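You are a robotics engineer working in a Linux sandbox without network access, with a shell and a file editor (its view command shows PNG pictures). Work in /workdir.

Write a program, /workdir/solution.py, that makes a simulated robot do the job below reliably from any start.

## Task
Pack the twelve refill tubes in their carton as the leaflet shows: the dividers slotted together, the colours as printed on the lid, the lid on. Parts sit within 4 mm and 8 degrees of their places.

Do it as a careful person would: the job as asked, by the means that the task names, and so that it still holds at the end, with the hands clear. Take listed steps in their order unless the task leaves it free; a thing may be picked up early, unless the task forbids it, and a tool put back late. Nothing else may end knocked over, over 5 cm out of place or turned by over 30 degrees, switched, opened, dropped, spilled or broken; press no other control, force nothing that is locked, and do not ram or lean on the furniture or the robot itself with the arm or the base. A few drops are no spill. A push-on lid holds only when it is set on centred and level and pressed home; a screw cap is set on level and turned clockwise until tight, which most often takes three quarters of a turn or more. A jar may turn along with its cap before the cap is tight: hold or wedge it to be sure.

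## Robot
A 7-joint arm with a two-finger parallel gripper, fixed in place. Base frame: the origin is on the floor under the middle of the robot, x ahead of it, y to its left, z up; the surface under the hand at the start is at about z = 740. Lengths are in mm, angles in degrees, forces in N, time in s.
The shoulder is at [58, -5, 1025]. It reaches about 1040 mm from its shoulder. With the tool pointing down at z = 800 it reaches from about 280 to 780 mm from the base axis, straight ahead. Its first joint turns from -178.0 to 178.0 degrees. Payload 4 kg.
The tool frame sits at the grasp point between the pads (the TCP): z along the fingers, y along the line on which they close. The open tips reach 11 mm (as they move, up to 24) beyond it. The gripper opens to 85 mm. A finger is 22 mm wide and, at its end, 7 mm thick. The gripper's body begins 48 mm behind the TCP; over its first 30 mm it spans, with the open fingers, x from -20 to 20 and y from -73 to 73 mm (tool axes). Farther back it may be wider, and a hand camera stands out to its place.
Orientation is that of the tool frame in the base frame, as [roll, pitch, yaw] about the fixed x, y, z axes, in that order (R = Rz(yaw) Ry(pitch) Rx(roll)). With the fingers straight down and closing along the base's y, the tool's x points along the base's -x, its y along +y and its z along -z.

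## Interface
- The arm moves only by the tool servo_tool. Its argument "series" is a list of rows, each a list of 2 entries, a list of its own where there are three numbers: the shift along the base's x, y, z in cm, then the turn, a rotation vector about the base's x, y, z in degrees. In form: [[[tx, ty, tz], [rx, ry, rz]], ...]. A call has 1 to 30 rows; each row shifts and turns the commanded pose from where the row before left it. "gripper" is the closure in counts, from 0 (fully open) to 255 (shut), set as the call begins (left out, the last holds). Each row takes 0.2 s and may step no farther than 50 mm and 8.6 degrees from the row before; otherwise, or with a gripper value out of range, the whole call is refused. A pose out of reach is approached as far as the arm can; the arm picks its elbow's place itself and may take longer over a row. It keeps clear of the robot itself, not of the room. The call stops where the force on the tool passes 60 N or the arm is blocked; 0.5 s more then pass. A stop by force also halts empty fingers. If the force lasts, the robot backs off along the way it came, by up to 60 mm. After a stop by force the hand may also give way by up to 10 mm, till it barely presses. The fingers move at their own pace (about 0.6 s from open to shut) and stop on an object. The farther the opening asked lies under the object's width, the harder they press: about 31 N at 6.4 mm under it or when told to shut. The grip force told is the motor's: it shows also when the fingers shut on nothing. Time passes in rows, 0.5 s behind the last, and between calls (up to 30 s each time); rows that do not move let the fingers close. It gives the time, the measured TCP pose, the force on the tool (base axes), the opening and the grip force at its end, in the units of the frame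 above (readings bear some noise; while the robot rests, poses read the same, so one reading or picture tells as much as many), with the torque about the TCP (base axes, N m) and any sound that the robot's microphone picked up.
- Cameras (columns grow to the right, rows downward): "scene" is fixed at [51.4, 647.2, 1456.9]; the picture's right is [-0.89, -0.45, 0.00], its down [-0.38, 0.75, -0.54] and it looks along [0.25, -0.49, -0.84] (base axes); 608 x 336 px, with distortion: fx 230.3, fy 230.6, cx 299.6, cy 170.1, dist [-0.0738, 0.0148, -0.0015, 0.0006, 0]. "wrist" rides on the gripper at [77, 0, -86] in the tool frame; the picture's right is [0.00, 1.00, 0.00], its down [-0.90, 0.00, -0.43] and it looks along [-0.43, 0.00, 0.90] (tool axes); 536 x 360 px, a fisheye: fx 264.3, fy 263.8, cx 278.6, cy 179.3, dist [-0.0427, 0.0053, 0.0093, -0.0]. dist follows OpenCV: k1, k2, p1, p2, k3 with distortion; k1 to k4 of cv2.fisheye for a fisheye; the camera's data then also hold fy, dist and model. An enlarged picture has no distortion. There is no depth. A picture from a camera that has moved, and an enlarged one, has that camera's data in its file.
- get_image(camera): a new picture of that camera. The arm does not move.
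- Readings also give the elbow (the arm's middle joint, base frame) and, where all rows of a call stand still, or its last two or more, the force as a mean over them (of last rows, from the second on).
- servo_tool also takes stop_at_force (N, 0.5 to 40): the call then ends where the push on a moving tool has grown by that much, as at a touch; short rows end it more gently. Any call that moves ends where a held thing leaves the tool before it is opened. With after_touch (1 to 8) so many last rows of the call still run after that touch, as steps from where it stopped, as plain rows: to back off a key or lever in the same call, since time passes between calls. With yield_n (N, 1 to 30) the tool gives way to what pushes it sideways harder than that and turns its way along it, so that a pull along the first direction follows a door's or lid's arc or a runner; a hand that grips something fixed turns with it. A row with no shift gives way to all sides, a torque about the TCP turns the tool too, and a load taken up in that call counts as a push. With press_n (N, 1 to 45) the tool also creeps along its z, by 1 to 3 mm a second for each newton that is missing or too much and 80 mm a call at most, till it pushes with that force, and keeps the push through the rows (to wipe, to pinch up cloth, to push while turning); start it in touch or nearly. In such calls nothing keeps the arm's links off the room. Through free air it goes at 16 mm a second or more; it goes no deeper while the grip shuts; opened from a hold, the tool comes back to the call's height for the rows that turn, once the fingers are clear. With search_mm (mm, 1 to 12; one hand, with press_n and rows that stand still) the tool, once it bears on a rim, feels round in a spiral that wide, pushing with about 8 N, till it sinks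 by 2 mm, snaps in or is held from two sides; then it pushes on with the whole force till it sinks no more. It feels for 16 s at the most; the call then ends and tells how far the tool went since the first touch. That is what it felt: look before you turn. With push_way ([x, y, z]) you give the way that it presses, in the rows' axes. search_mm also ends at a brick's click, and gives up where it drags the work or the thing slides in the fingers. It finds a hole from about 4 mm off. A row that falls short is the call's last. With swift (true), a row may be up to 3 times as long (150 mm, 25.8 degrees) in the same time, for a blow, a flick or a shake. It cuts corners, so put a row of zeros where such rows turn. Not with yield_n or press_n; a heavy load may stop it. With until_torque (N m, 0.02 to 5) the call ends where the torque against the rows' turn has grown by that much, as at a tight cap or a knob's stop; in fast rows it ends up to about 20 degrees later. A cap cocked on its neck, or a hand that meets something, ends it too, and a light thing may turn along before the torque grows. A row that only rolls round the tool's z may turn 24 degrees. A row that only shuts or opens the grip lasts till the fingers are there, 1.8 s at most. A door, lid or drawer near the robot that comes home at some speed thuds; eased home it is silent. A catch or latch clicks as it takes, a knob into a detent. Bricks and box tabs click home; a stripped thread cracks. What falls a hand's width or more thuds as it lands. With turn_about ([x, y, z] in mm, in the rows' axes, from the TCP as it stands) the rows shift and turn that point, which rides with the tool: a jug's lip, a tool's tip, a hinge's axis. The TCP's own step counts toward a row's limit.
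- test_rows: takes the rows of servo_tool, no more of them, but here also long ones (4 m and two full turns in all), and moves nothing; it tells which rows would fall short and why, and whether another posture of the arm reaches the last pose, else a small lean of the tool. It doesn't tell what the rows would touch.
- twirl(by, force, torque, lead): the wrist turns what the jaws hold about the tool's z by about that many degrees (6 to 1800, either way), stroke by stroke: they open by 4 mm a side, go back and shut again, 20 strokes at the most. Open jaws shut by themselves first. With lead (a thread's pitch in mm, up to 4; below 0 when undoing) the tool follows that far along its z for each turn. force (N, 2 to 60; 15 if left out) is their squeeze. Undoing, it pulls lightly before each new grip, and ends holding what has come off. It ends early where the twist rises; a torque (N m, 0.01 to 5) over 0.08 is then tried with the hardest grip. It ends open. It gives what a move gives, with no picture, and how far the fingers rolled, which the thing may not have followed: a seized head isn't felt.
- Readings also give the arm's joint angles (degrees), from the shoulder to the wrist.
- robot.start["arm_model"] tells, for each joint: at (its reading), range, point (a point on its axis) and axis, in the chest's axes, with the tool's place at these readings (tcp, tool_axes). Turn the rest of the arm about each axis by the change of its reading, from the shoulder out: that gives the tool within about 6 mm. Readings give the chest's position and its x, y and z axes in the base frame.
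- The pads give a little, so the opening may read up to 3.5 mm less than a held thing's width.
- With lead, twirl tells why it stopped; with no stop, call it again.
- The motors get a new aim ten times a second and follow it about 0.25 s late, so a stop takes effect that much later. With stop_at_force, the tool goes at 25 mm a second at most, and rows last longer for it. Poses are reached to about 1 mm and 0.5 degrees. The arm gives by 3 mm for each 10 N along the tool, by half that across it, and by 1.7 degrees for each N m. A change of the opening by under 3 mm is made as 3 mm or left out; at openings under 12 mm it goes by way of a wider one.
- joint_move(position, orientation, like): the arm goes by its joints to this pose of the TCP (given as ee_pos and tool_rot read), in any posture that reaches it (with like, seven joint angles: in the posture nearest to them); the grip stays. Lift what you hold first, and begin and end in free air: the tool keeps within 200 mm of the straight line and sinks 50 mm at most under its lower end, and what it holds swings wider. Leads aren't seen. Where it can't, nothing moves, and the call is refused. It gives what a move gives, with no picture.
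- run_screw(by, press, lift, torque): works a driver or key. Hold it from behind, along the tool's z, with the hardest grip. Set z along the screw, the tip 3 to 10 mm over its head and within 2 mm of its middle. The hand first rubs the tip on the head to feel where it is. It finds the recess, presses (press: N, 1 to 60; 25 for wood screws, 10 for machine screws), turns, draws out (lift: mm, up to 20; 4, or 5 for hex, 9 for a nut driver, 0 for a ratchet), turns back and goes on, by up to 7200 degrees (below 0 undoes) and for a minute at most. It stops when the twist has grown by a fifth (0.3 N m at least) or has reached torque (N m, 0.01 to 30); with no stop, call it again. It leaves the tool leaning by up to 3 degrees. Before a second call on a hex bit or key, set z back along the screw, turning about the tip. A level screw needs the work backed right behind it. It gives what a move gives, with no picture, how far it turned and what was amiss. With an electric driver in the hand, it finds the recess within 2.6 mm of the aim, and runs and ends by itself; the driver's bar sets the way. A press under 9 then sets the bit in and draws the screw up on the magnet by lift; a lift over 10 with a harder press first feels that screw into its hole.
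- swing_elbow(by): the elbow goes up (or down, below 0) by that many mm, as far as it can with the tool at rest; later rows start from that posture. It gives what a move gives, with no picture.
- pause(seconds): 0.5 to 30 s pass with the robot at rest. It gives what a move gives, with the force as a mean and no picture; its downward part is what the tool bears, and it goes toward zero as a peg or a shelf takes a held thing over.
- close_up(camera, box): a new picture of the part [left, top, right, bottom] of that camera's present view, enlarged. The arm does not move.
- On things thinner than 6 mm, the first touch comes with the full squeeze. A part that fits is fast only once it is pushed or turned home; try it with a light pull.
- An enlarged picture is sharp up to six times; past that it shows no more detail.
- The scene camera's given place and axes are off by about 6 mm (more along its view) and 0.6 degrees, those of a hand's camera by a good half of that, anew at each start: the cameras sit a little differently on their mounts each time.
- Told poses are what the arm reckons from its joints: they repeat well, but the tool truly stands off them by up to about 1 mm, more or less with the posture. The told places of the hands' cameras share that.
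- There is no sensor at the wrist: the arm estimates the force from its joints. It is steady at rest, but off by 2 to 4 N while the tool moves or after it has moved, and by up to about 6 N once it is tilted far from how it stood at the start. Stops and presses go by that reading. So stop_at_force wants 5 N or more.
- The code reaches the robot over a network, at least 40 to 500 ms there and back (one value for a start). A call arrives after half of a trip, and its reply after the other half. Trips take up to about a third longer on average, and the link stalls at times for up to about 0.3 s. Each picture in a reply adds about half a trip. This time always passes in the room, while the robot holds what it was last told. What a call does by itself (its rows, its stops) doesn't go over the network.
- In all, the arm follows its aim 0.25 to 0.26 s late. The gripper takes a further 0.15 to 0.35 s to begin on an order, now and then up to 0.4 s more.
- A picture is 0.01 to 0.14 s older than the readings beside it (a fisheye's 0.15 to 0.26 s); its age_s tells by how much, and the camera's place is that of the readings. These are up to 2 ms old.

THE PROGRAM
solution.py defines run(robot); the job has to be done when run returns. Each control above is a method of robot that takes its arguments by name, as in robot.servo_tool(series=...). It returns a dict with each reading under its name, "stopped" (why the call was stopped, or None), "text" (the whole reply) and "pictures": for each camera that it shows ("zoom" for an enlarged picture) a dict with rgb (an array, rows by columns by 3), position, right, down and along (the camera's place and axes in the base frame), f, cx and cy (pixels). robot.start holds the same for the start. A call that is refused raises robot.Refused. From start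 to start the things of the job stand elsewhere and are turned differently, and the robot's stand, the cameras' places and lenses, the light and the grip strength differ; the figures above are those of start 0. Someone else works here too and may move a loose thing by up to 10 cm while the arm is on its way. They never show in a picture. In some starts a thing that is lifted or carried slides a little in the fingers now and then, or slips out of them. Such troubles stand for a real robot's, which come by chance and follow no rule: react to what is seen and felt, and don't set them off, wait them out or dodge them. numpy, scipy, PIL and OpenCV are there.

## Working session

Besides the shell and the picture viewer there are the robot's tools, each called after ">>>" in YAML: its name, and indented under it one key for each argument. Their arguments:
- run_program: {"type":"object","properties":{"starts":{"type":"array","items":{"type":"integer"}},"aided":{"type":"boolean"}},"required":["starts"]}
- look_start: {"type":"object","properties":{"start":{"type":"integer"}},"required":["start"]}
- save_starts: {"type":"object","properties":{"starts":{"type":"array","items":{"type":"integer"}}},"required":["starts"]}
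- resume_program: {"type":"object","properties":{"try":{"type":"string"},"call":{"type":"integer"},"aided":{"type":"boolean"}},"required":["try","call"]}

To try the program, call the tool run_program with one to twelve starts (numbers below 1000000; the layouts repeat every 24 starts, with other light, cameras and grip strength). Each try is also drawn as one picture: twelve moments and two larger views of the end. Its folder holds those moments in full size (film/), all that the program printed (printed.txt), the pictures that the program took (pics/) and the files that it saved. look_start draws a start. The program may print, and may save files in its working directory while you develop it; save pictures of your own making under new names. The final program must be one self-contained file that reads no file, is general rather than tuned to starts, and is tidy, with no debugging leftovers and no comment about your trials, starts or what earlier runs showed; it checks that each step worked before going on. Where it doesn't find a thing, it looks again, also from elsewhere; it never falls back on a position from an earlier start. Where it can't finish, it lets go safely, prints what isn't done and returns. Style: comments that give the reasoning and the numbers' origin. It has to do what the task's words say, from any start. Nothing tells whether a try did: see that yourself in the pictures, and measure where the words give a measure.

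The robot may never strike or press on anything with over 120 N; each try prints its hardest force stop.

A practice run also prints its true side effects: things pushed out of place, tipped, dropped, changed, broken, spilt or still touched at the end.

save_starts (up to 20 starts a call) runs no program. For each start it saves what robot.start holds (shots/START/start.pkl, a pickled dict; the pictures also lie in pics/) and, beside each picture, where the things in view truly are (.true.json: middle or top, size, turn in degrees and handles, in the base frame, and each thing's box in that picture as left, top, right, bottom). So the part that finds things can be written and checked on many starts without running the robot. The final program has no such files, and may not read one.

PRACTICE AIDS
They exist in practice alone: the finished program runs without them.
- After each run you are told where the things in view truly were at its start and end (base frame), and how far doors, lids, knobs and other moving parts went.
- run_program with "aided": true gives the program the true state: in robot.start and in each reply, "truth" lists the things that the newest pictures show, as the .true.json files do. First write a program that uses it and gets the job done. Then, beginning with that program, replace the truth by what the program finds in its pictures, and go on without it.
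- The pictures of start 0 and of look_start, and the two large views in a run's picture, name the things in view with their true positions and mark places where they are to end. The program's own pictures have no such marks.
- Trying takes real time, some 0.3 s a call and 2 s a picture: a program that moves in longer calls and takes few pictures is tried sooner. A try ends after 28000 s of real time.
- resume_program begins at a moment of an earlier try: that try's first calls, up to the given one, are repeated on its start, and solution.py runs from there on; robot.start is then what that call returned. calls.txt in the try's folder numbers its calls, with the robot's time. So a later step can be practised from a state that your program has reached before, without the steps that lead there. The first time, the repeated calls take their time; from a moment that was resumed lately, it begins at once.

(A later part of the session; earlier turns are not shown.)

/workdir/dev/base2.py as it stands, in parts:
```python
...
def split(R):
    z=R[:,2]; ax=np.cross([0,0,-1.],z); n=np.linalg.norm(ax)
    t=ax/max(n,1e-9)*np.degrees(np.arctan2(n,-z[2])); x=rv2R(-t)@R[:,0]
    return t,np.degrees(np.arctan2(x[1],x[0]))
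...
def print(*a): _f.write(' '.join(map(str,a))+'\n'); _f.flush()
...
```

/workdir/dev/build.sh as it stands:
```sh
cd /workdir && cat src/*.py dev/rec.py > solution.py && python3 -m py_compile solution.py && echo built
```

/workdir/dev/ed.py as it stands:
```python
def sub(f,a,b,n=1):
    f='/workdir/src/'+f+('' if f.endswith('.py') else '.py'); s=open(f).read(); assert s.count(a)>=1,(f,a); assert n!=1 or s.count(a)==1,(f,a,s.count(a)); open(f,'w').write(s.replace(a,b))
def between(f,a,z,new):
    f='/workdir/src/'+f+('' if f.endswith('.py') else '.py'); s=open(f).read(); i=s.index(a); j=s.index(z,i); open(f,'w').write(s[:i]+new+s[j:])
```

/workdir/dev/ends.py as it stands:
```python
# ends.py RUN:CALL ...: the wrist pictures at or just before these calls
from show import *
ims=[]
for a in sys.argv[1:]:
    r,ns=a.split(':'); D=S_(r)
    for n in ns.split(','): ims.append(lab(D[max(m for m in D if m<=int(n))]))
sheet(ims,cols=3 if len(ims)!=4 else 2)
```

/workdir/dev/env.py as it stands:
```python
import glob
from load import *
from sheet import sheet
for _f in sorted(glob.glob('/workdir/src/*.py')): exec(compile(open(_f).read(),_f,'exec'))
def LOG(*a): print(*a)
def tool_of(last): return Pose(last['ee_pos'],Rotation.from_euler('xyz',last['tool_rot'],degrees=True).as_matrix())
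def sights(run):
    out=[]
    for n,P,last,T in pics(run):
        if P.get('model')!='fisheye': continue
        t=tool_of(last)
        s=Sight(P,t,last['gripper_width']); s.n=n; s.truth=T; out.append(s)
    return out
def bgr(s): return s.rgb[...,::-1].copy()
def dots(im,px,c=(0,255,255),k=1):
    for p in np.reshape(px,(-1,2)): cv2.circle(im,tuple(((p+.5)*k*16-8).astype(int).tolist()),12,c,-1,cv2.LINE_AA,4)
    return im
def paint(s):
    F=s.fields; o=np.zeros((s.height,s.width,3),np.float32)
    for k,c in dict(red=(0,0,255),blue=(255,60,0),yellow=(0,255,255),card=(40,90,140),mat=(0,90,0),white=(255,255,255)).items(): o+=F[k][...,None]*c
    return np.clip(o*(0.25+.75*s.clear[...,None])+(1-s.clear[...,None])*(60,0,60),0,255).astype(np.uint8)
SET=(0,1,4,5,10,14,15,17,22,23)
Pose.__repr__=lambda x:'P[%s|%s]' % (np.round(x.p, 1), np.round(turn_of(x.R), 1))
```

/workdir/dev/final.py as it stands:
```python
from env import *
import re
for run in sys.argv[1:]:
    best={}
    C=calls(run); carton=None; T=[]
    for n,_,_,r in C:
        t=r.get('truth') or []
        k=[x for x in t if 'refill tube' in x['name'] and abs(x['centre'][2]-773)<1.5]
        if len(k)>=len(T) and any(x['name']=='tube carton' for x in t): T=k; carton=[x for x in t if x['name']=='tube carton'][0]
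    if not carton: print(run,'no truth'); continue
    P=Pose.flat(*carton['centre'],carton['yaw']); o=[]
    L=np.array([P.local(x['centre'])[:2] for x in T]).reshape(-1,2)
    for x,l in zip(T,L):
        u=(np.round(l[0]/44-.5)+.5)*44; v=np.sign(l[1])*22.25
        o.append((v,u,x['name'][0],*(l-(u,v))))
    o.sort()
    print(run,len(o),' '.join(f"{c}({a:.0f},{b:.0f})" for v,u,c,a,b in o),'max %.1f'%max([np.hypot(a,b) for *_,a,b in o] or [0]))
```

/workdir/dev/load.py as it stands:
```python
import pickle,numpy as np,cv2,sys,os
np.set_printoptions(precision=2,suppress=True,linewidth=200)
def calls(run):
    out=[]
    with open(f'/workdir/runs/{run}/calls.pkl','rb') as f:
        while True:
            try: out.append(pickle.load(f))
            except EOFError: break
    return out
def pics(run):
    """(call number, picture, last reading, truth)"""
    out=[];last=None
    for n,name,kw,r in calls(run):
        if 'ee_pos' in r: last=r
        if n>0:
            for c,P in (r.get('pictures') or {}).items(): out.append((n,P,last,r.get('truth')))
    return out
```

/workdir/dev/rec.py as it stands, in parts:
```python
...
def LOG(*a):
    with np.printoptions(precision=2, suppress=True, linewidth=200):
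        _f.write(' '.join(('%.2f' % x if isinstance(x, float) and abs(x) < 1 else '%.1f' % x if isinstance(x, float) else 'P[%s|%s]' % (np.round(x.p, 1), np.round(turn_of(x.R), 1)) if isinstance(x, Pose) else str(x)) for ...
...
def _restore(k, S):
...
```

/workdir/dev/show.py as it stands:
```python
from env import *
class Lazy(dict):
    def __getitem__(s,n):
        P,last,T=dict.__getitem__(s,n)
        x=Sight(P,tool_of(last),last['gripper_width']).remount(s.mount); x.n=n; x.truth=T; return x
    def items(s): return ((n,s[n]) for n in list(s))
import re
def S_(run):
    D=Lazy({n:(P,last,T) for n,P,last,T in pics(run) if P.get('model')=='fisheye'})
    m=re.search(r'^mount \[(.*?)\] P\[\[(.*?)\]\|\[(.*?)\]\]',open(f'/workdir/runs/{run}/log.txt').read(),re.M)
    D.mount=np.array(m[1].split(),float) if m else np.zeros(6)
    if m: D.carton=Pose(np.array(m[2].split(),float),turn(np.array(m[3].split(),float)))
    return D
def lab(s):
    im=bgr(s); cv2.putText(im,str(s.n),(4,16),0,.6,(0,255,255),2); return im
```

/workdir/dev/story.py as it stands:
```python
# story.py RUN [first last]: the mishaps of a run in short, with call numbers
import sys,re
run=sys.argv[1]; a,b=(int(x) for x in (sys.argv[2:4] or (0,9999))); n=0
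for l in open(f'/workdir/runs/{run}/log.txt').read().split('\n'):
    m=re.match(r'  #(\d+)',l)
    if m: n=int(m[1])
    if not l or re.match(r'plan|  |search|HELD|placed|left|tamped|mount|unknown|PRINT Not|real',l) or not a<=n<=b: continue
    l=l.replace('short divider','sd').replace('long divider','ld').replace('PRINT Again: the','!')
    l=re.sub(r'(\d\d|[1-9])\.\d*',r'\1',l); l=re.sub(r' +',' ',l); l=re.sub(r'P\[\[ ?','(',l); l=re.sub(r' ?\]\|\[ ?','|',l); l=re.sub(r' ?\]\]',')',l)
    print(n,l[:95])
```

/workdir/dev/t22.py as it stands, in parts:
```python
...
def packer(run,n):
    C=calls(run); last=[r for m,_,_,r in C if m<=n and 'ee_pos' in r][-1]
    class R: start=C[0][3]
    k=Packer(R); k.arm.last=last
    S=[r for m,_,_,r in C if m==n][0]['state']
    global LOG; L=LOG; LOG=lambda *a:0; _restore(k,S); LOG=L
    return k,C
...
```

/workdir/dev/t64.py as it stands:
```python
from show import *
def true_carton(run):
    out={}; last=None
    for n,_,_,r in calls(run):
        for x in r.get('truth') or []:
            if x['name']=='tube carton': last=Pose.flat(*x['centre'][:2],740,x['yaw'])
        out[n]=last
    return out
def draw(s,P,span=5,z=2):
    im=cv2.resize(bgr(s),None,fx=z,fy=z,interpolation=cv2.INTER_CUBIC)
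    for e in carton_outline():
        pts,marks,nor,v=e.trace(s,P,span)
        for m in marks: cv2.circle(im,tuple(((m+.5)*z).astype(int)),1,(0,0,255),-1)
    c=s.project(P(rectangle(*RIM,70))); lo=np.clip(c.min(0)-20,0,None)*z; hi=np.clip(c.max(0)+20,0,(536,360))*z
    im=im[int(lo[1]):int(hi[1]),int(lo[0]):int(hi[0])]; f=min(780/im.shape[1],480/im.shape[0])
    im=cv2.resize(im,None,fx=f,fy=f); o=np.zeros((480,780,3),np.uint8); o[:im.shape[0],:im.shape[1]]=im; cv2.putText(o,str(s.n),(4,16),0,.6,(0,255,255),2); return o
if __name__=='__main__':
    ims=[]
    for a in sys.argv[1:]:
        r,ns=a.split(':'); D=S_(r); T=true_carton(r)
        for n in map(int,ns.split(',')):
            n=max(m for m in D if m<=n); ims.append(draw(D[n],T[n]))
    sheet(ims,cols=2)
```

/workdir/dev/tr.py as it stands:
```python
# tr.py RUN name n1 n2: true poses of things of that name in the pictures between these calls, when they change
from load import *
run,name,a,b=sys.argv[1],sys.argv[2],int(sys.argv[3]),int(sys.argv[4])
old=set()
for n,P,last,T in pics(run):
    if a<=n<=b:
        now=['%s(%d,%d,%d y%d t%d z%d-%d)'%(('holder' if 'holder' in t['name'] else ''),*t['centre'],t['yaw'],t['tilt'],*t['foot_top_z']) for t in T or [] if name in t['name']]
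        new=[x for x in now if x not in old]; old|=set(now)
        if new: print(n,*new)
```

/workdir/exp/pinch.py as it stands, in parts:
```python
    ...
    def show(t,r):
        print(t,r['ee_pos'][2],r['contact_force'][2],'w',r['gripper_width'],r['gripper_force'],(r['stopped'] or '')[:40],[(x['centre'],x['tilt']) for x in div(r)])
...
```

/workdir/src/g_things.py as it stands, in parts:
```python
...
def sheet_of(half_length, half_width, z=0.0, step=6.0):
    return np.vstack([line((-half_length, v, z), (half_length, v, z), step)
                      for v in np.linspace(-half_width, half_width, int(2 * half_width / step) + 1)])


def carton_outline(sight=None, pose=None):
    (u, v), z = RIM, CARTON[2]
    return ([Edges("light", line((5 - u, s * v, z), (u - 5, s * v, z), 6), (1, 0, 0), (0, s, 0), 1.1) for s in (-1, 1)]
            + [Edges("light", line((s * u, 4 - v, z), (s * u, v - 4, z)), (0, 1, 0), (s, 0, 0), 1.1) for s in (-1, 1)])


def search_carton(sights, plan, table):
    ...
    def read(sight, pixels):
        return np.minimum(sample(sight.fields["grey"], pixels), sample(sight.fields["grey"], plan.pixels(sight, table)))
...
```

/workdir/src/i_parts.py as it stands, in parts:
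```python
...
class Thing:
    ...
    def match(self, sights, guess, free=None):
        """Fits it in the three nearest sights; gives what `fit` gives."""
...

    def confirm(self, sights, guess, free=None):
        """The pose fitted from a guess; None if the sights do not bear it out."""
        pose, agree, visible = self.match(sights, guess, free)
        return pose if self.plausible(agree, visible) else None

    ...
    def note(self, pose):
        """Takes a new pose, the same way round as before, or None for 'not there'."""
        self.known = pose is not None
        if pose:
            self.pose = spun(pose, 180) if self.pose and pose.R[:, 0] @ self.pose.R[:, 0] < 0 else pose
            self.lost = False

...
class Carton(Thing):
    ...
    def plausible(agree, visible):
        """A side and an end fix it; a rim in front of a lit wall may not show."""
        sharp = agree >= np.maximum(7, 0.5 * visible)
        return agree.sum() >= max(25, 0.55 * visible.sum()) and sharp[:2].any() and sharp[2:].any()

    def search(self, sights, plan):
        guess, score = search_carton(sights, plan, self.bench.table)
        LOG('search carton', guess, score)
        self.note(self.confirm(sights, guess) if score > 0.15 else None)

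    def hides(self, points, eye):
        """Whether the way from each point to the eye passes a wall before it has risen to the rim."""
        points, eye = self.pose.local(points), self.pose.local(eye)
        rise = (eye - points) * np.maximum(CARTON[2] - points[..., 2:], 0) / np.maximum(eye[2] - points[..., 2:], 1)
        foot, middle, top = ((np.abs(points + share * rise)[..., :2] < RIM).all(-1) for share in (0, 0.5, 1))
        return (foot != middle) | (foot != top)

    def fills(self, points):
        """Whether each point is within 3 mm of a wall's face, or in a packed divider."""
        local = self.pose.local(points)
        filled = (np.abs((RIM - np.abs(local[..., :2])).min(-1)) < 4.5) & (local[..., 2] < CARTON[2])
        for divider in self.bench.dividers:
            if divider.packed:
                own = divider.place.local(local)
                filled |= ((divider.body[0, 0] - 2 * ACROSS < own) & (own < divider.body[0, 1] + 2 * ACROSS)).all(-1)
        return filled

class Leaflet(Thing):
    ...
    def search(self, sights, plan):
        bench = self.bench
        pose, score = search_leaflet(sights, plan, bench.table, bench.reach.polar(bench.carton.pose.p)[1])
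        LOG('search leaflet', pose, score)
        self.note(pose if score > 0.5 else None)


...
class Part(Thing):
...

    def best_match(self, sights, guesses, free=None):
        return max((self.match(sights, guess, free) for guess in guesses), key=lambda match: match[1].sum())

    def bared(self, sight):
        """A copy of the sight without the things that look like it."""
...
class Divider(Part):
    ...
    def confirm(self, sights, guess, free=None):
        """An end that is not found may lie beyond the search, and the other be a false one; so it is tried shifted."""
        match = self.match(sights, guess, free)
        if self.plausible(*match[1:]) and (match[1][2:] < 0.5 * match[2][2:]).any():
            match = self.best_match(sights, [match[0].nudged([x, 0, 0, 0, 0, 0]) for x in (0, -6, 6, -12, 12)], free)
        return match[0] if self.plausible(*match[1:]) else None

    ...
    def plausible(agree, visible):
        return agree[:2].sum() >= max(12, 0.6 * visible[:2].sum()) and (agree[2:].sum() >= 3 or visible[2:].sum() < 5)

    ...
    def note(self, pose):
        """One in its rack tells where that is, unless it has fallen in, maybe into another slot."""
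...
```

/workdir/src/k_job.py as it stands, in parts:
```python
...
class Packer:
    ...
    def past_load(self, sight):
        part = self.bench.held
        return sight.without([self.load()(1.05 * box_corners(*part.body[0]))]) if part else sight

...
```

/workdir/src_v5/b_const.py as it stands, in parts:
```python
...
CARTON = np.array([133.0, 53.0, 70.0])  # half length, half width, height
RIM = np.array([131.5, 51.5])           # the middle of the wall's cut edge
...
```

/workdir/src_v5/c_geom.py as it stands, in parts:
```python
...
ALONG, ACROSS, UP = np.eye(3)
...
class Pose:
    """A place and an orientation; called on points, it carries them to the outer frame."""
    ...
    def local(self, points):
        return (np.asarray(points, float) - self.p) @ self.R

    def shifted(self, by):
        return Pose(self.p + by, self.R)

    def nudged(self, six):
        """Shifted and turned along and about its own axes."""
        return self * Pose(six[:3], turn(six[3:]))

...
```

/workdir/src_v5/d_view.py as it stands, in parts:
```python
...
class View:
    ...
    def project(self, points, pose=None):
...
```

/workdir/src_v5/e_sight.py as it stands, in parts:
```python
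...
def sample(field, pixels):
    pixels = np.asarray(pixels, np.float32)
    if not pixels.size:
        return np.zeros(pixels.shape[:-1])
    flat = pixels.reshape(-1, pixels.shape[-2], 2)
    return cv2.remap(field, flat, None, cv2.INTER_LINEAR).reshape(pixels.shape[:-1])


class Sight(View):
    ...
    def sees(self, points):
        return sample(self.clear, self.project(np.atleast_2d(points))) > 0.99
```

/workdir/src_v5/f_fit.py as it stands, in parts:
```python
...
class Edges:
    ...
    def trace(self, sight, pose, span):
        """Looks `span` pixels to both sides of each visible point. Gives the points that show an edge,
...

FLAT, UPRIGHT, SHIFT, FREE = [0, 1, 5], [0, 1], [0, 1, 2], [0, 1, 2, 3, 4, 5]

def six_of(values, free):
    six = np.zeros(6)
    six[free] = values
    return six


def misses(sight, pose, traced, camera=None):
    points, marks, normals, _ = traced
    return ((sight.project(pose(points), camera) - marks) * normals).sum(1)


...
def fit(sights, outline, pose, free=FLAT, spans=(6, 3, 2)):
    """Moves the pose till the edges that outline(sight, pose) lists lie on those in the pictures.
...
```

View /workdir/tmp/a.png

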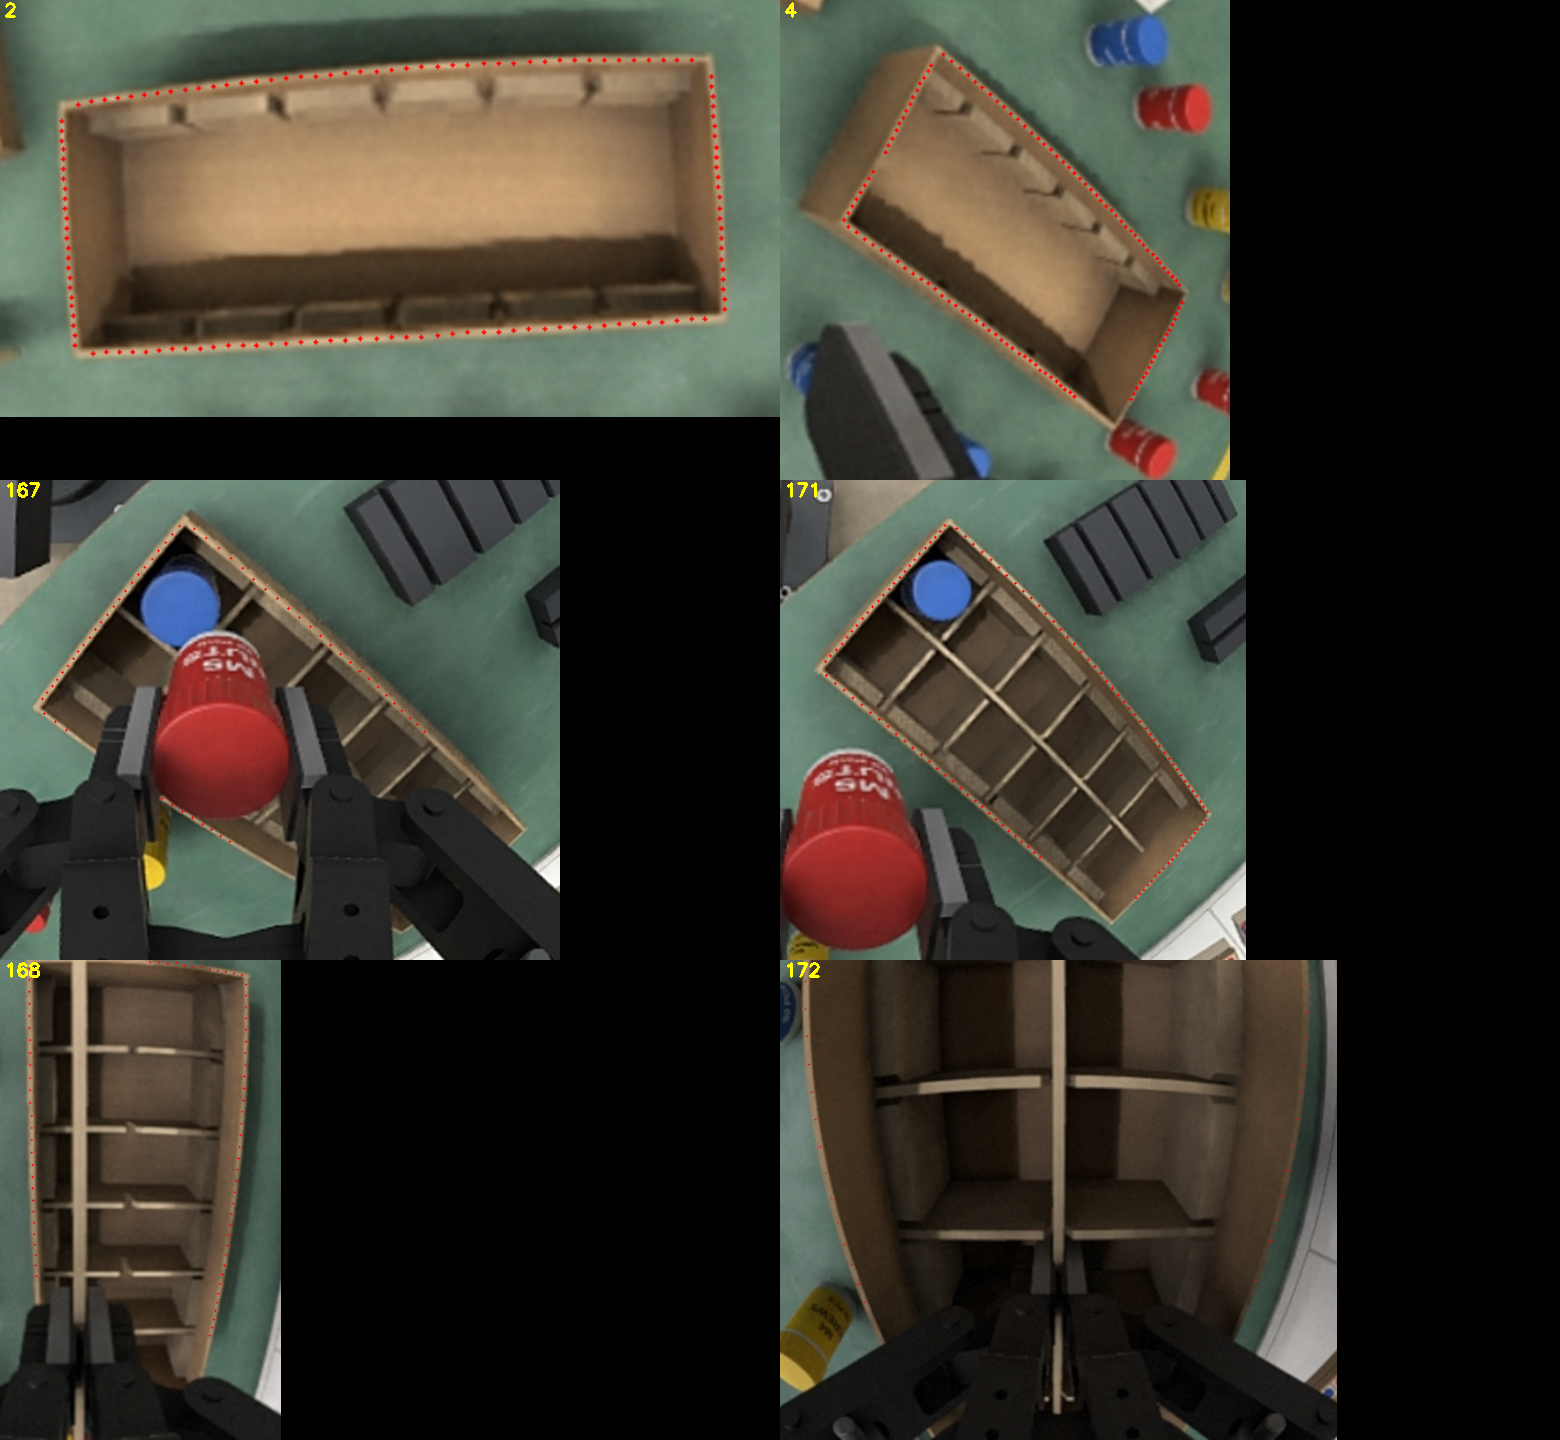

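```bash
cd /workdir/dev; grep -H "^mount" ../runs/04[45]_*/log.txt | sed 's/.*runs.//; s/.log.txt//; s/P\[\[//; s/|.*\]\] (/ (/; s/array//g' | cut -c1-170; grep -n "def calibrate" -A32 ../src/g_things.py; sed -n 1,66p ../src/d_view.py | grep -n "def remount" -A10
```

```text
044_start15:mount [-0.84 -1.42  2.07  0.11  0.07 -0.01] 334.9 505.1 740. ] (([298, 302, 143, 164]), ([413, 342, 170, 195]))
044_start18:mount [ 0.52 -0.07 -0.43  0.37 -0.2   0.07] 468.4 324.9 740.5] (([345, 341, 150, 149]), ([348, 342, 150, 150]))
044_start20:mount [ 0.24  2.28  3.41 -0.38  0.15  0.22] 239.  387.8 740.5] (([249, 270,  87, 192]), ([269, 274,  87, 194]))
044_start48:mount [ 1.12  2.41 -3.03 -0.35  0.37  0.01] 467.8 500.6 740.3] (([334, 401, 204, 190]), ([359, 402, 208, 191]))
044_start49:mount [-0.67 -2.5  -2.5  -0.17 -0.29 -0.22] 349.9 545.  740.1] (([339, 356, 207, 174]), ([388, 356, 211, 200]))
044_start50:mount [ 1.81 -1.92  8.9   0.15 -0.11  0.03] 336.2 456.  739.7] (([325, 355, 119, 202]), ([326, 357, 119, 221]))
044_start51:mount [-4.13  0.88  3.83  0.11 -0.37 -0.21] 250.7 401.4 740. ] (([318, 309, 114, 221]), ([322, 313, 114, 222]))
044_start52:mount [ 3.99 -2.57 -1.41 -0.12 -0.45 -0.07] 314.5 517.6 739.6] (([345, 347, 165, 185]), ([354, 373, 169, 216]))
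044_start53:mount [ 1.06 -3.17  3.78  0.02  0.11  0.13] 578.5 160.5 740.8] (([371, 333, 147, 168]), ([376, 333, 155, 174]))
044_start54:mount [-0.72 -0.87 -4.39 -0.18 -0.06  0.1 ] 231.6 495.9 740.4] (([362, 307, 163, 173]), ([369, 312, 165, 177]))
044_start55:mount [-0.22  4.72  3.77 -0.17 -0.09  0.09] 334.8 496.2 740.2] (([430, 289, 217, 182]), ([430, 289, 217, 202]))
044_start56:mount [-0.58  0.21 -3.64 -0.06 -0.39  0.23] 406.5 491.4 739.6] (([279, 325, 186, 169]), ([382, 350, 201, 197]))
045_start57:mount [ 1.45 -1.77 -3.88 -0.06  0.11 -0.07] 445.5 541.3 740. ] (([285, 361, 204, 160]), ([358, 410, 212, 188]))
045_start58:mount [-0.62  4.2  10.66 -0.07  0.   -0.05] 412.6 473.  739.5] (([260, 328, 176, 128]), ([373, 368, 178, 213]))
045_start59:mount [0.58 2.88 2.5  0.27 0.36 0.05] 358.2 405.  740.6] (([303, 264, 142, 119]), ([348, 307, 153, 144]))
045_start60:mount [ 0.09  1.9  -0.88 -0.33  0.    0.12] 436.6 413.2 741.1] (([374, 335, 172, 171]), ([407, 336, 172, 176]))
045_start61:mount [ 2.12 -0.93 -2.97 -0.13 -0.11  0.05] 346.2 582.4 741.6] (([361, 390, 205, 190]), ([390, 390, 211, 192]))
045_start62:mount [-0.57  3.96  1.49  0.65 -0.28  0.13] 720.6 185.3 740.7] (([241, 388, 167, 137]), ([350, 406, 195, 181]))
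045_start63:mount [ 3.19  3.73 -1.99 -0.01  0.18  0.21] 334.7 503.8 739.7] (([395, 344, 167, 190]), ([410, 344, 170, 199]))
045_start64:mount [2.43 3.46 0.77 0.12 0.17 0.31] 373.6 480.2 740.7] (([366, 328, 168, 188]), ([411, 345, 169, 196]))
045_start65:mount [-1.57  3.4  -6.05 -0.11 -0.05 -0.18] 392.7 527.  739.9] (([277, 265, 184, 141]), ([374, 387, 184, 202]))
045_start67:mount [-1.6   3.5  -3.2  -0.18  0.02  0.28] 354.3 399.1 741.4] (([336, 315, 153, 132]), ([337, 315, 155, 144]))
045_start68:mount [-1.84 -0.31 -0.1   0.06 -0.27 -0.19] 240.3 387.4 740.3] (([266, 268,  89, 192]), ([266, 269,  89, 192]))
42:def calibrate(sights, carton):
43-    """The wrist camera's true seat on its mount, and the carton's pose and so the table's height, from
44-    the rim in all sights: views from opposite sides tell a camera's error from the carton's place."""
45-    mount = np.zeros(6)
46-    for span in (8, 5, 3, 2):
47-        traces = [(sight, edges.trace(sight.remount(mount), carton, span))
48-                  for sight in sights for edges in carton_outline()]
49-
50-        def residuals(x):
51-            moved = carton.nudged(six_of(x[6:], [0, 1, 2, 5]))
52-            return np.concatenate([misses(sight, moved, traced, sight.told.nudged(x[:6])) for sight, traced in traces]
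53-                                  + [x[:3] / 20, x[3:6] / 2, x[6:] / 50])
54-        x = least_squares(residuals, np.append(mount, np.zeros(4)), loss="cauchy", f_scale=span / 5).x
55-        mount, carton = x[:6], carton.nudged(six_of(x[6:], [0, 1, 2, 5]))
56-    return mount, carton
57-
58-
59-def divider_outline(half_length):
60-    """Of a standing one: the top edge as a bright line, in two halves, and its two ends."""
61-    return ([Edges("light", line((s * 8, 0, 0), (s * (half_length - 3), 0, 0), 3), (1, 0, 0), (0, 1, 0), 1.5)
62-             for s in (-1, 1)]
63-            + [Edges("light", line((s * half_length, -0.4, 0), (s * half_length, 0.4, 0), 0.2), (0, 1, 0), (s, 0, 0))
64-               for s in (-1, 1)])
65-
66-
67-def borders(half_length, step):
68-    """A divider's four edges in its middle plane, as (points, along, out)."""
69-    x, z = half_length, -DIVIDER_HEIGHT
70-    return ([(line((4 - x, 0, at), (x - 4, 0, at), step), ALONG, s * UP) for at, s in ((0, 1), (z, -1))]
71-            + [(line((s * x, 0, -4), (s * x, 0, z + 4), 0.75 * step), UP, s * ALONG) for s in (-1, 1)])
72-
73-
74-def plate_outline(half_length, sight, pose, carton):
20:    def remount(self, mount):
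21-        self.pose = self.told.nudged(mount)
22-        return self
23-
24-    def _fish(self, t):
25-        k = self.dist
26-        return 1 + t ** 2 * (k[0] + t ** 2 * (k[1] + t ** 2 * (k[2] + t ** 2 * k[3])))
27-
28-    def _bend(self, a, b):
29-        k = self.dist
30-        r2 = np.minimum(a * a + b * b, 4.0)
```

```bash
cd /workdir/dev; python3 story.py 045_start68 | grep -v "^[0-9]* TAKE sd\|placed" | cut -c1-140 | head -30; sed -n '/#15[0-9] /,/#168 /p' ../runs/045_start68/log.txt | grep "fit carton\|get_image" | cut -c1-120; cat > t65.py <<'EOF'
from t64 import *
D=S_('045_start68'); T=true_carton('045_start68')
for n in (167,171):
    s=D[n]; P=T[n].shifted(UP*0.3); print(P, D.mount)
    for e in carton_outline():
        tr=e.trace(s,P,5); m=misses(s,P,tr) if len(tr[0]) else np.zeros(0)
        print(n,len(m),tr[3],np.round(m[::max(1,len(m)//8)],1))
EOF
python3 t65.py
```

```text
100 TAKE ld (111 593 790|0. 0. -50) True
117 TAKE blue tube (432 142 770|0. 0. 0.) True
133 TAKE red tube (519 342 770|0. 0. 0.) True
141 ! red tube slipped out of the fingers
149 TAKE red tube (522 340 770|0. 0. 0.) True
188 ! carton was not where it had been seen
188 SET DOWN red tube (478 361 770|0. 0. 0.) 0.00
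197 TAKE red tube (478 363 770|0. 0. 0.) True
236 ! carton was not where it had been seen
236 SET DOWN red tube (478 361 770|0. 0. 0.) 0.00
245 TAKE red tube (477 361 770|0. 0. 0.) True
284 ! carton was not where it had been seen
284 SET DOWN red tube (478 361 770|0. 0. 0.) 0.00
293 TAKE red tube (479 361 770|0. 0. 0.) True
332 ! carton was not where it had been seen
332 SET DOWN red tube (478 361 770|0. 0. 0.) 0.00
335 ! red tube slipped out of the fingers
343 TAKE red tube (480 360 770|0. 0. 0.) True
382 ! carton was not where it had been seen
382 SET DOWN red tube (478 361 770|0. 0. 0.) 0.00
391 TAKE red tube (478 361 770|0. 0. 0.) True
430 ! carton was not where it had been seen
430 SET DOWN red tube (478 361 770|0. 0. 0.) 0.00
439 TAKE red tube (477 361 770|0. 0. 0.) True
449 in hand [ 0.44 0.69 -11] [0. 0. 0.]
478 ! carton was not where it had been seen
478 SET DOWN red tube (478 361 770|0. 0. 0.) 0.00
487 TAKE red tube (477 361 770|0. 0. 0.) True
497 in hand [ 1 0.01 -8] [0. 0. 0.]
526 in hand [ 0.04 0.45 -8] [0. 0. 0.]
  #152 get_image wrist
  #155 get_image wrist
  #159 get_image wrist
  fit carton [-1.34  0.61  0.  ] [0.  0.  0.2] [ 0 20  3  0] [ 7 28 24  0] False
  #161 get_image wrist
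  fit carton [-1.38  0.47  0.  ] [0.   0.   0.14] [ 0 55  5  0] [15 71 48  9] False
  #163 get_image wrist
  fit carton [-1.47  0.4   0.  ] [0.   0.   0.18] [26 90  5  0] [ 49 114  72  27] False
  #165 get_image wrist
  fit carton [ 2.26 -0.9   0.  ] [ 0.    0.   -0.67] [32 39  0  9] [32 43  3 14] True
  #167 get_image wrist
  fit carton [ 1.04 -0.03  0.  ] [0.   0.   0.05] [ 4 25  4  0] [ 7 28 24  0] False
P[[241.  390.  740.3]|[  -0.   -0. -126.]] [-1.84 -0.31 -0.1   0.06 -0.27 -0.19]
167 24 24 [0.3 0.8 0.3 0.5 0.8 1.2 1.4 1.2]
167 11 11 [-0.6 -0.7 -0.7 -0.8 -0.7 -1.  -1.  -0.8 -1.3 -1.3 -1.4]
167 0 0 []
167 24 24 [ 0.1  0.2 -0.1  0.3  0.3  0.5  0.6  0.5]
P[[241.  390.  740.3]|[  -0.   -0. -126.]] [-1.84 -0.31 -0.1   0.06 -0.27 -0.19]
171 43 43 [-0.5 -0.2 -0.1  0.   0.2  0.3  0.5  0.7  0.9]
171 29 29 [-0.2 -0.3 -0.5 -0.5 -0.5 -0.7 -0.8 -1.1 -1.4 -1.3]
171 19 19 [0.  0.1 0.1 0.2 0.1 0.2 0.3 0.2 0.2 0.1]
171 24 24 [-0.3 -0.2  0.1  0.1 -0.1  0.1  0.4  0.2]
```

```bash
cd /workdir/dev; cat > t65.py <<'EOF'
from t64 import *
from t22 import packer
import t22; t22.LOG=lambda *a:0
run='045_start68'
D=S_(run); T=true_carton(run)
k,C=packer(run,158); G=k.bench.carton.pose; print(G,T[159],G.local(T[159].p))
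s=D[159]; span=np.clip(5*s.focal[0]/np.linalg.norm(s.pose.p-G.p),4,10); print(span)
P=G
for sp in (span,4,2):
    for e in carton_outline():
        tr=e.trace(s,P,sp); m=misses(s,P,tr) if len(tr[0]) else np.zeros(0)
        print(sp,len(m),tr[3],np.round(m[::max(1,len(m)//12)],1))
    P,a,v=fit([s],carton_outline,P,FLAT,(sp,)); print(G.local(P.p),a,v)
print([ (n,T[n].p[:2]) for n in (100,116,125,133,149,159)])
EOF
python3 t65.py; sed -n '/#11[7-9] /,/#133 /p' ../runs/045_start68/log.txt | grep "fit carton\|get_image" | cut -c1-120
```

```text
P[[213.1 350.1 740.3]|[ 0.   0.  54.2]] P[[241. 390. 740.]|[  -0.   -0. -126.]] [48.65  0.71 -0.32]
4.674756786466852
4.674756786466852 7 14 [0.3 0.1 0.2 0.3 0.3 0.2 0.3]
4.674756786466852 20 28 [-0.7 -1.1 -0.4 -0.3 -0.2 -0.4 -0.6 -1.1 -0.7 -0.5 -0.7 -0.6 -1.  -1.1 -0.8 -0.8 -0.6 -0.7 -1.1 -0.5]
4.674756786466852 5 24 [-2.3 -1.5  3.4 -0.6 -2.2]
4.674756786466852 0 0 []
[-1.21  0.53  0.  ] [ 7 20  3  0] [14 28 24  0]
4 8 15 [-0.  -0.2 -0.2 -0.2 -0.2 -0.3 -0.2 -0.1]
4 20 28 [ 0.1 -0.3 -0.   0.1  0.4  0.1 -0.  -0.4 -0.1 -0.   0.3  0.1 -0.2 -0.5 -0.2 -0.2  0.1 -0.1 -0.4  0.1]
4 6 24 [ 0.1 -0.3 -3.6  0.8 -3.  -0.4]
4 0 0 []
[-1.39  0.55  0.  ] [ 8 20  3  0] [15 28 24  0]
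2 8 15 [ 0.  -0.2 -0.2 -0.2 -0.3 -0.3 -0.2 -0.1]
2 20 28 [ 0.  -0.3 -0.1  0.   0.4  0.1 -0.1 -0.4 -0.1 -0.1  0.3  0.1 -0.2 -0.5 -0.2 -0.2  0.1 -0.1 -0.3  0.2]
2 4 24 [ 0.1  0.   1.2 -0.1]
2 0 0 []
[-1.35  0.55  0.  ] [ 8 20  3  0] [15 28 24  0]
[(100, array([241., 390.])), (116, array([241., 390.])), (125, array([241., 390.])), (133, array([241., 390.])), (149, array([241., 390.])), (159, array([241., 390.]))]
  #117 get_image wrist
  #120 get_image wrist
  #123 get_image wrist
  #127 get_image wrist
  fit carton [-0.38 -0.16  0.  ] [ 0.    0.   -0.19] [25 24 10  0] [25 24 10  0] True
  #130 get_image wrist
  fit carton [0.62 0.16 0.  ] [0.   0.   0.31] [20 14  0  0] [20 15  0  0] False
  #133 get_image wrist
```

```bash
cd /workdir/dev; sed -n '/#141 /,/#149 /p' ../runs/045_start68/log.txt | grep "carton\|get_image" | cut -c1-120; python3 ends.py 045_start68:143,165 >/dev/null
```

```text
  #143 get_image wrist
search carton P[[212.3 351.3 740.3]|[ 0.   0.  52.5]] 0.43
  fit carton [-0.46 -1.39  0.  ] [0.  0.  1.7] [31 35  1 21] [36 43 15 24] True
  #145 get_image wrist
  #147 get_image wrist
  #149 get_image wrist
```

View /workdir/tmp/a.png

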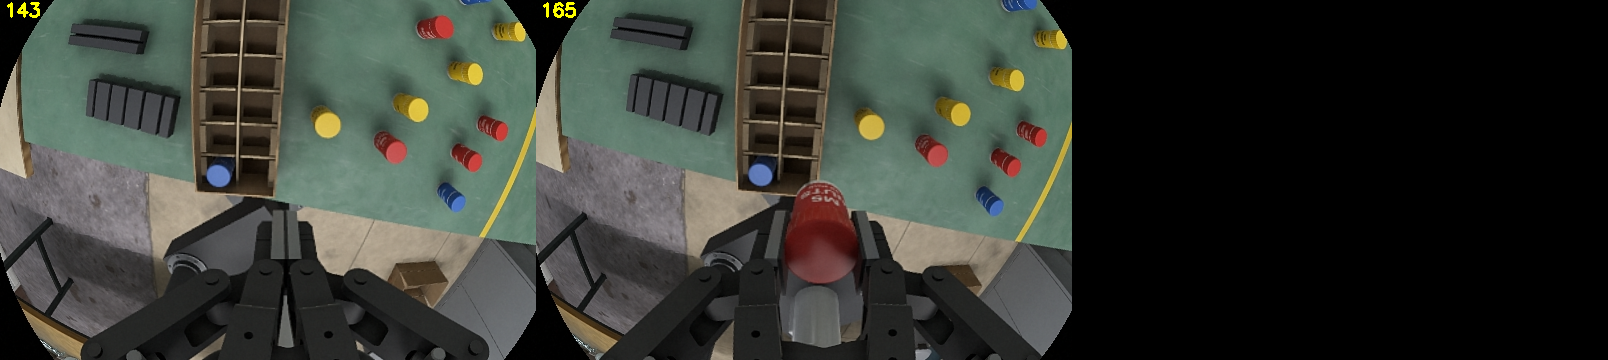

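```bash
cd /workdir/dev; cat > t66.py <<'EOF'
from t64 import *
import os,re
rows=[]
for run in sorted(os.listdir('/workdir/runs')):
    if run[:3]<'020' or not os.path.exists(f'/workdir/runs/{run}/log.txt'): continue
    L=open(f'/workdir/runs/{run}/log.txt').read().split('\n')
    m=[l for l in L if l.startswith('mount')]
    if not m: continue
    c=np.array(re.search(r'P\[\[(.*?)\]\|',m[0])[1].split(),float); first=True
    for i,l in enumerate(L):
        if l.startswith('mount'): first=False
        if l.startswith('search carton'):
            p=np.array(re.search(r'P\[\[(.*?)\]\|',l)[1].split(),float); sc=float(l.split()[-1]); f=L[i+1] if 'fit carton' in L[i+1] else ''
            rows.append((first,np.linalg.norm(p[:2]-c[:2]),sc,run,' '.join(re.findall(r'\[[\d ]+\]|True|False',f))))
for first in (True,False):
    R=[r for r in rows if r[0]==first]; good=[r for r in R if r[1]<25]; bad=[r for r in R if r[1]>=25]
    print(first,len(good),'good scores',np.percentile([r[2] for r in good],[0,5,25,50,100]).round(2),'rejected',sum('True' not in r[4] for r in good))
    for r in sorted(good,key=lambda r:r[2])[:6]+[r for r in good if 'True' not in r[4]][:10]: print('   g',round(r[1]),r[2:])
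    seen=set()
    for r in sorted(bad,key=lambda r:-r[2]):
        if r[3] not in seen and len(seen)<8: seen.add(r[3]); print('   b',round(r[1]),r[2:])
EOF
python3 t66.py
```

```text
True 94 good scores [0.13 0.19 0.51 0.69 0.91] rejected 1
   g 8 (0.13, '044_start51', '')
   g 6 (0.17, '041_start20', '[18 23  0 24] [20 23  0 24] True')
   g 6 (0.17, '044_start20', '[18 23  0 24] [20 23  0 24] True')
   g 7 (0.17, '045_start68', '[19 21  0 24] [19 21  0 24] True')
   g 5 (0.18, '029_start20', '[20 24  0 24] [23 24  0 24] True')
   g 3 (0.19, '037_start27', '[24 25  0 24] [28 25  0 24] True')
   g 8 (0.13, '044_start51', '')
False 243 good scores [0.23 0.37 0.44 0.56 0.92] rejected 1
   g 2 (0.23, '040_start10', '[24 31  0 10] [30 31  0 24] False')
   g 1 (0.29, '041_start17', '[17 32  0 24] [23 32  0 24] True')
   g 3 (0.3, '040_start10', '[24 31  0 23] [30 31  0 24] True')
   g 1 (0.31, '040_start10', '[61 52  0 32] [68 54  0 48] True')
   g 2 (0.32, '041_start23', '[28 43 24  5] [28 43 24  5] True')
   g 2 (0.32, '041_start23', '[28 43 24  5] [28 43 24  5] True')
   g 2 (0.23, '040_start10', '[24 31  0 10] [30 31  0 24] False')
   b 40 (0.63, '044_start55', '[43 29 16 24] [43 29 16 24] True')
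   b 25 (0.48, '045_start68', '[39 39  1  9] [43 43 11 14] True')
   b 406 (0.45, '038_start1', '[ 6 27  8  0] [ 6 71 26 32] False')
   b 484 (0.21, '038_start5', '[42  1  3  0] [84 43 39 24] False')
   b 252 (0.12, '038_start2', '')
   b 318 (0.07, '038_start0', '')
```

```bash
cd /workdir/dev; python3 - <<'EOF'
from ed import *
between('i_parts', '''    def search(self, sights, plan):
        guess, score = search_carton(''', '''    def hides(self, points, eye):''', '''    def search(self, sights, plan):
        """At first the camera is not calibrated, so each sight is tried alone and at any distance. Later a
        divider can pass for an end, so both ends have to show."""
        guess, score = search_carton(sights, plan, self.bench.table)
        LOG('search carton', guess, score)
        if self.pose:
            pose, agree, visible = self.best_match(sights, [self.pose, guess])
            self.note(pose if self.plausible(agree, visible) and agree[2:].min() >= 10 else None)
        elif score > 0.15:
            pose = next(filter(None, (self.confirm([sight], guess, LEVEL) for sight in sights[::-1])), None)
            self.note(pose and Pose((*pose.p[:2], guess.p[2]), pose.R))

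    def has_left(self, sight):
        """From so near the rim may be too dim to trace, but the mat must not show within it."""
        inside = self.pose(sheet_of(*RIM - 8, CARTON[2]))
        mat = sample(sight.fields["mat"], sight.project(inside))[sight.sees(inside)]
        pose = self.confirm([sight], self.pose)
        LOG('has left', len(mat), mat.sum() / max(len(mat), 1))
        return np.linalg.norm(pose.p - self.pose.p) > 4 if pose else mat.sum() > 0.15 * len(mat)

''')
sub('f_fit', 'FLAT, UPRIGHT, SHIFT, FREE = [0, 1, 5], [0, 1], [0, 1, 2], [0, 1, 2, 3, 4, 5]', '''# Which of a pose's three shifts and three turns a fit may change.
UPRIGHT, SHIFT, FLAT, LEVEL, FREE = [0, 1], [0, 1, 2], [0, 1, 5], [0, 1, 2, 5], [0, 1, 2, 3, 4, 5]''')
s=open('../src/g_things.py').read().replace('six_of(x[6:], [0, 1, 2, 5])','six_of(x[6:], LEVEL)'); open('../src/g_things.py','w').write(s)
bm='''    def best_match(self, sights, guesses, free=None):
        return max((self.match(sights, guess, free) for guess in guesses), key=lambda match: match[1].sum())

'''
sub('i_parts', bm, '')
sub('i_parts', '''    def confirm(self, sights, guess, free=None):
        """The pose fitted from a guess''', bm+'''    def confirm(self, sights, guess, free=None):
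        """The pose fitted from a guess''')
EOF
sh build.sh; cat > t67.py <<'EOF'
from t64 import *
from t22 import packer, _restore
import t22,os,env; t22.LOG=lambda *a:0
for run in sorted(os.listdir('/workdir/runs')):
    if run[:3] not in ('045',) or run=='045_start66': continue
    L=open(f'/workdir/runs/{run}/log.txt').read().split('\n'); D=S_(run); C=calls(run); k,_=packer(run,30); out=[]; sens=[]
    for i,l in enumerate(L):
        if l.startswith('left ') and 'get_image' in L[i+1] and ('tube' in l or 'divider' in l):
            n=int(re.search(r'#(\d+)',L[i+1])[1]); st=[r for m,_,_,r in C if m==n-1][0]
            _restore(k,st['state']); k.arm.last=st; s=k.past_load(D[n]); c=k.bench.carton
            def share(P):
                inside=P(sheet_of(*RIM-8,70)); m=sample(s.fields['mat'],s.project(inside))[s.sees(inside)]; return m.sum()/max(len(m),1),len(m)
            out.append(share(c.pose)); sens.append(share(c.pose.nudged([0,35,0,0,0,0]))[0])
    o=np.array(out); print(run,len(o),'max %.2f'%o[:,0].max(),'min n',o[:,1].min(),'shifted',np.percentile(sens,[10,50,90]).round(2))
EOF
python3 t67.py; grep -B8 "lid was not between" ../runs/045_start67/log.txt | cut -c1-130
```

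```text
built
045_start57 18 max 0.00 min n 11.0 shifted [0.   0.17 0.36]
045_start58 18 max 0.00 min n 28.0 shifted [0.   0.1  0.46]
045_start59 18 max 0.00 min n 24.0 shifted [0.   0.09 0.49]
045_start60 18 max 0.00 min n 20.0 shifted [0.   0.13 0.47]
045_start61 18 max 0.00 min n 23.0 shifted [0.   0.14 0.44]
045_start62 23 max 0.00 min n 151.0 shifted [0.   0.33 0.35]
045_start63 18 max 0.00 min n 35.0 shifted [0.   0.09 0.42]
045_start64 18 max 0.00 min n 28.0 shifted [0.   0.09 0.47]
045_start65 19 max 0.00 min n 33.0 shifted [0.2  0.31 0.47]
045_start67 18 max 0.00 min n 30.0 shifted [0.   0.08 0.39]
045_start68 7 max 0.00 min n 152.0 shifted [0.14 0.17 0.32]
  #318 servo 2  t549 203.2 790.6 884.5 | -165 19 -29 F 0 -1 0 w 33.2 g0 q 79 66 23 29 -39 69 -95 
  #319 get_image wrist
  fit lid [-1.33  0.86  0.  ] [ 0.    0.   -0.11] [ 2 12 12 12 12  1  0 12 12 12 12 12] [ 2 12 12 12 12  1  0 12 12 12 12 12] True
  #320 servo 2  t550 202.2 789.8 885.3 | -165 19 -29 F 0 0 0 w 33.2 g0 q 79 66 23 30 -39 68 -95 
  #321 servo 23 stop=8 t556 203.3 789.6 799.5 | -165 19 -29 F -1 -1 0 w 33.2 g0 q 80 70 24 36 -43 59 -90 
  #322 get_image wrist
  fit lid [ 5.65 -0.08  0.  ] [0.   0.   2.43] [0 0 0 0 0 0 0 0 0 0 0 0] [ 6 12 12  1  0  2  6 12  9  0  1  3] False
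  #323 servo 7  t558 203.9 790.1 860.6 | -164 19 -29 F 0 -1 -1 w 33.2 g0 q 80 67 24 32 -41 65 -93 
PRINT Again: the lid was not between the fingers
```

```bash
cd /workdir/dev; python3 - <<'EOF'
from ed import *
sub('i_parts','mat.sum() > 0.15 * len(mat)','mat.sum() > 0.08 * len(mat)')
EOF
sed -n '/#323 /,$p' ../runs/045_start67/log.txt | grep "fit lid\|TAKE\|get_im" | cut -c1-140 | head; python3 tr.py 045_start67 'tube carton lid' 310 335 | cut -c1-100; python3 ends.py 045_start67:319,322,333 > /dev/null
```

```text
  #325 get_image wrist
  fit lid [2.41 1.29 0.  ] [ 0.    0.   -0.19] [12 12 12 12 12 12 12 12  7  7 11 12] [12 12 12 12 12 12 12 12  7  7 11 12] True
TAKE lid P[[244.1 823.4 768.4]|[  0.    0.  143.8]] True
  #327 get_image wrist
  fit lid [ 0.08 -0.13  0.  ] [ 0.    0.   -0.02] [ 0  0  7 12 12 12  6 12  9  9 12 12] [ 0  0  7 12 12 12  6 12  9  9 12 12] True
  #330 get_image wrist
  fit lid [-0.41 -0.05  0.  ] [0.   0.   0.08] [ 0  0  0 12 12 11  0  0  0  7 12 12] [ 0  0  0 12 12 11  0  0  0  7 12 12] True
  #336 get_image wrist
  fit lid [-0.45 -0.36 -0.89] [ 0.17 -0.59 -0.2 ] [ 0  0  2 12 12 11  0  0  0  7 12 12] [ 0  0  2 12 12 11  0  0  0  7 12 12] True
  fit lid [-0.45 -0.4  10.11] [ 0.17 -0.59 -0.2 ] [ 0  0  2 12 12 11  0  0  0  7 12 12] [ 0  0  2 12 12 11  0  0  0  7 12 12] True
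```

View /workdir/tmp/a.png

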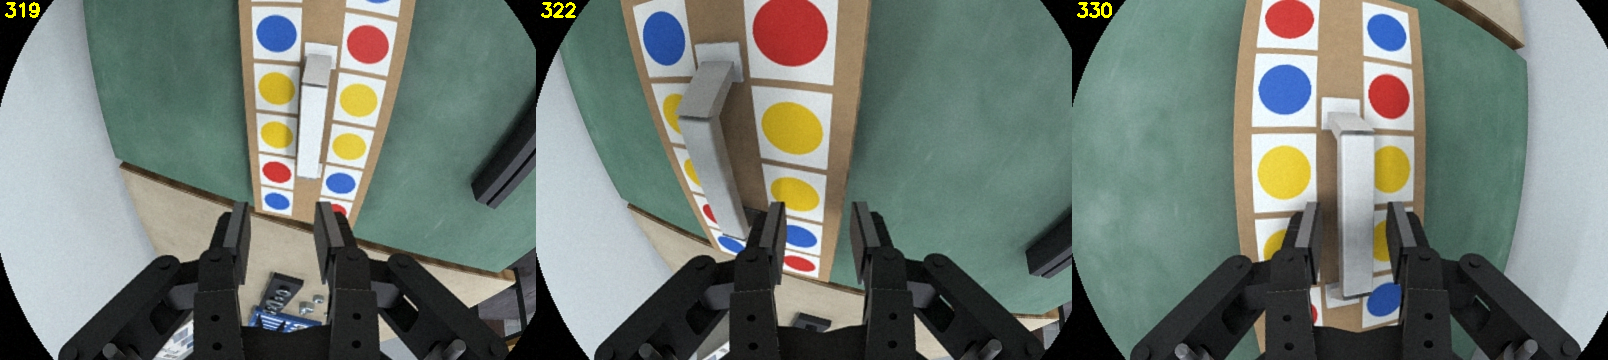

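```bash
cd /workdir; sh dev/build.sh; cd dev; python3 final.py 045_start57 045_start58 045_start59 045_start60 045_start61 045_start63 045_start64 045_start65 045_start67 | awk '{print $1,$2,$NF}'
```

```text
built
045_start57 9 1.9
045_start58 9 1.5
045_start59 9 1.5
045_start60 9 1.8
045_start61 9 2.9
045_start63 9 2.7
045_start64 9 2.1
045_start65 9 2.0
045_start67 9 2.1
```

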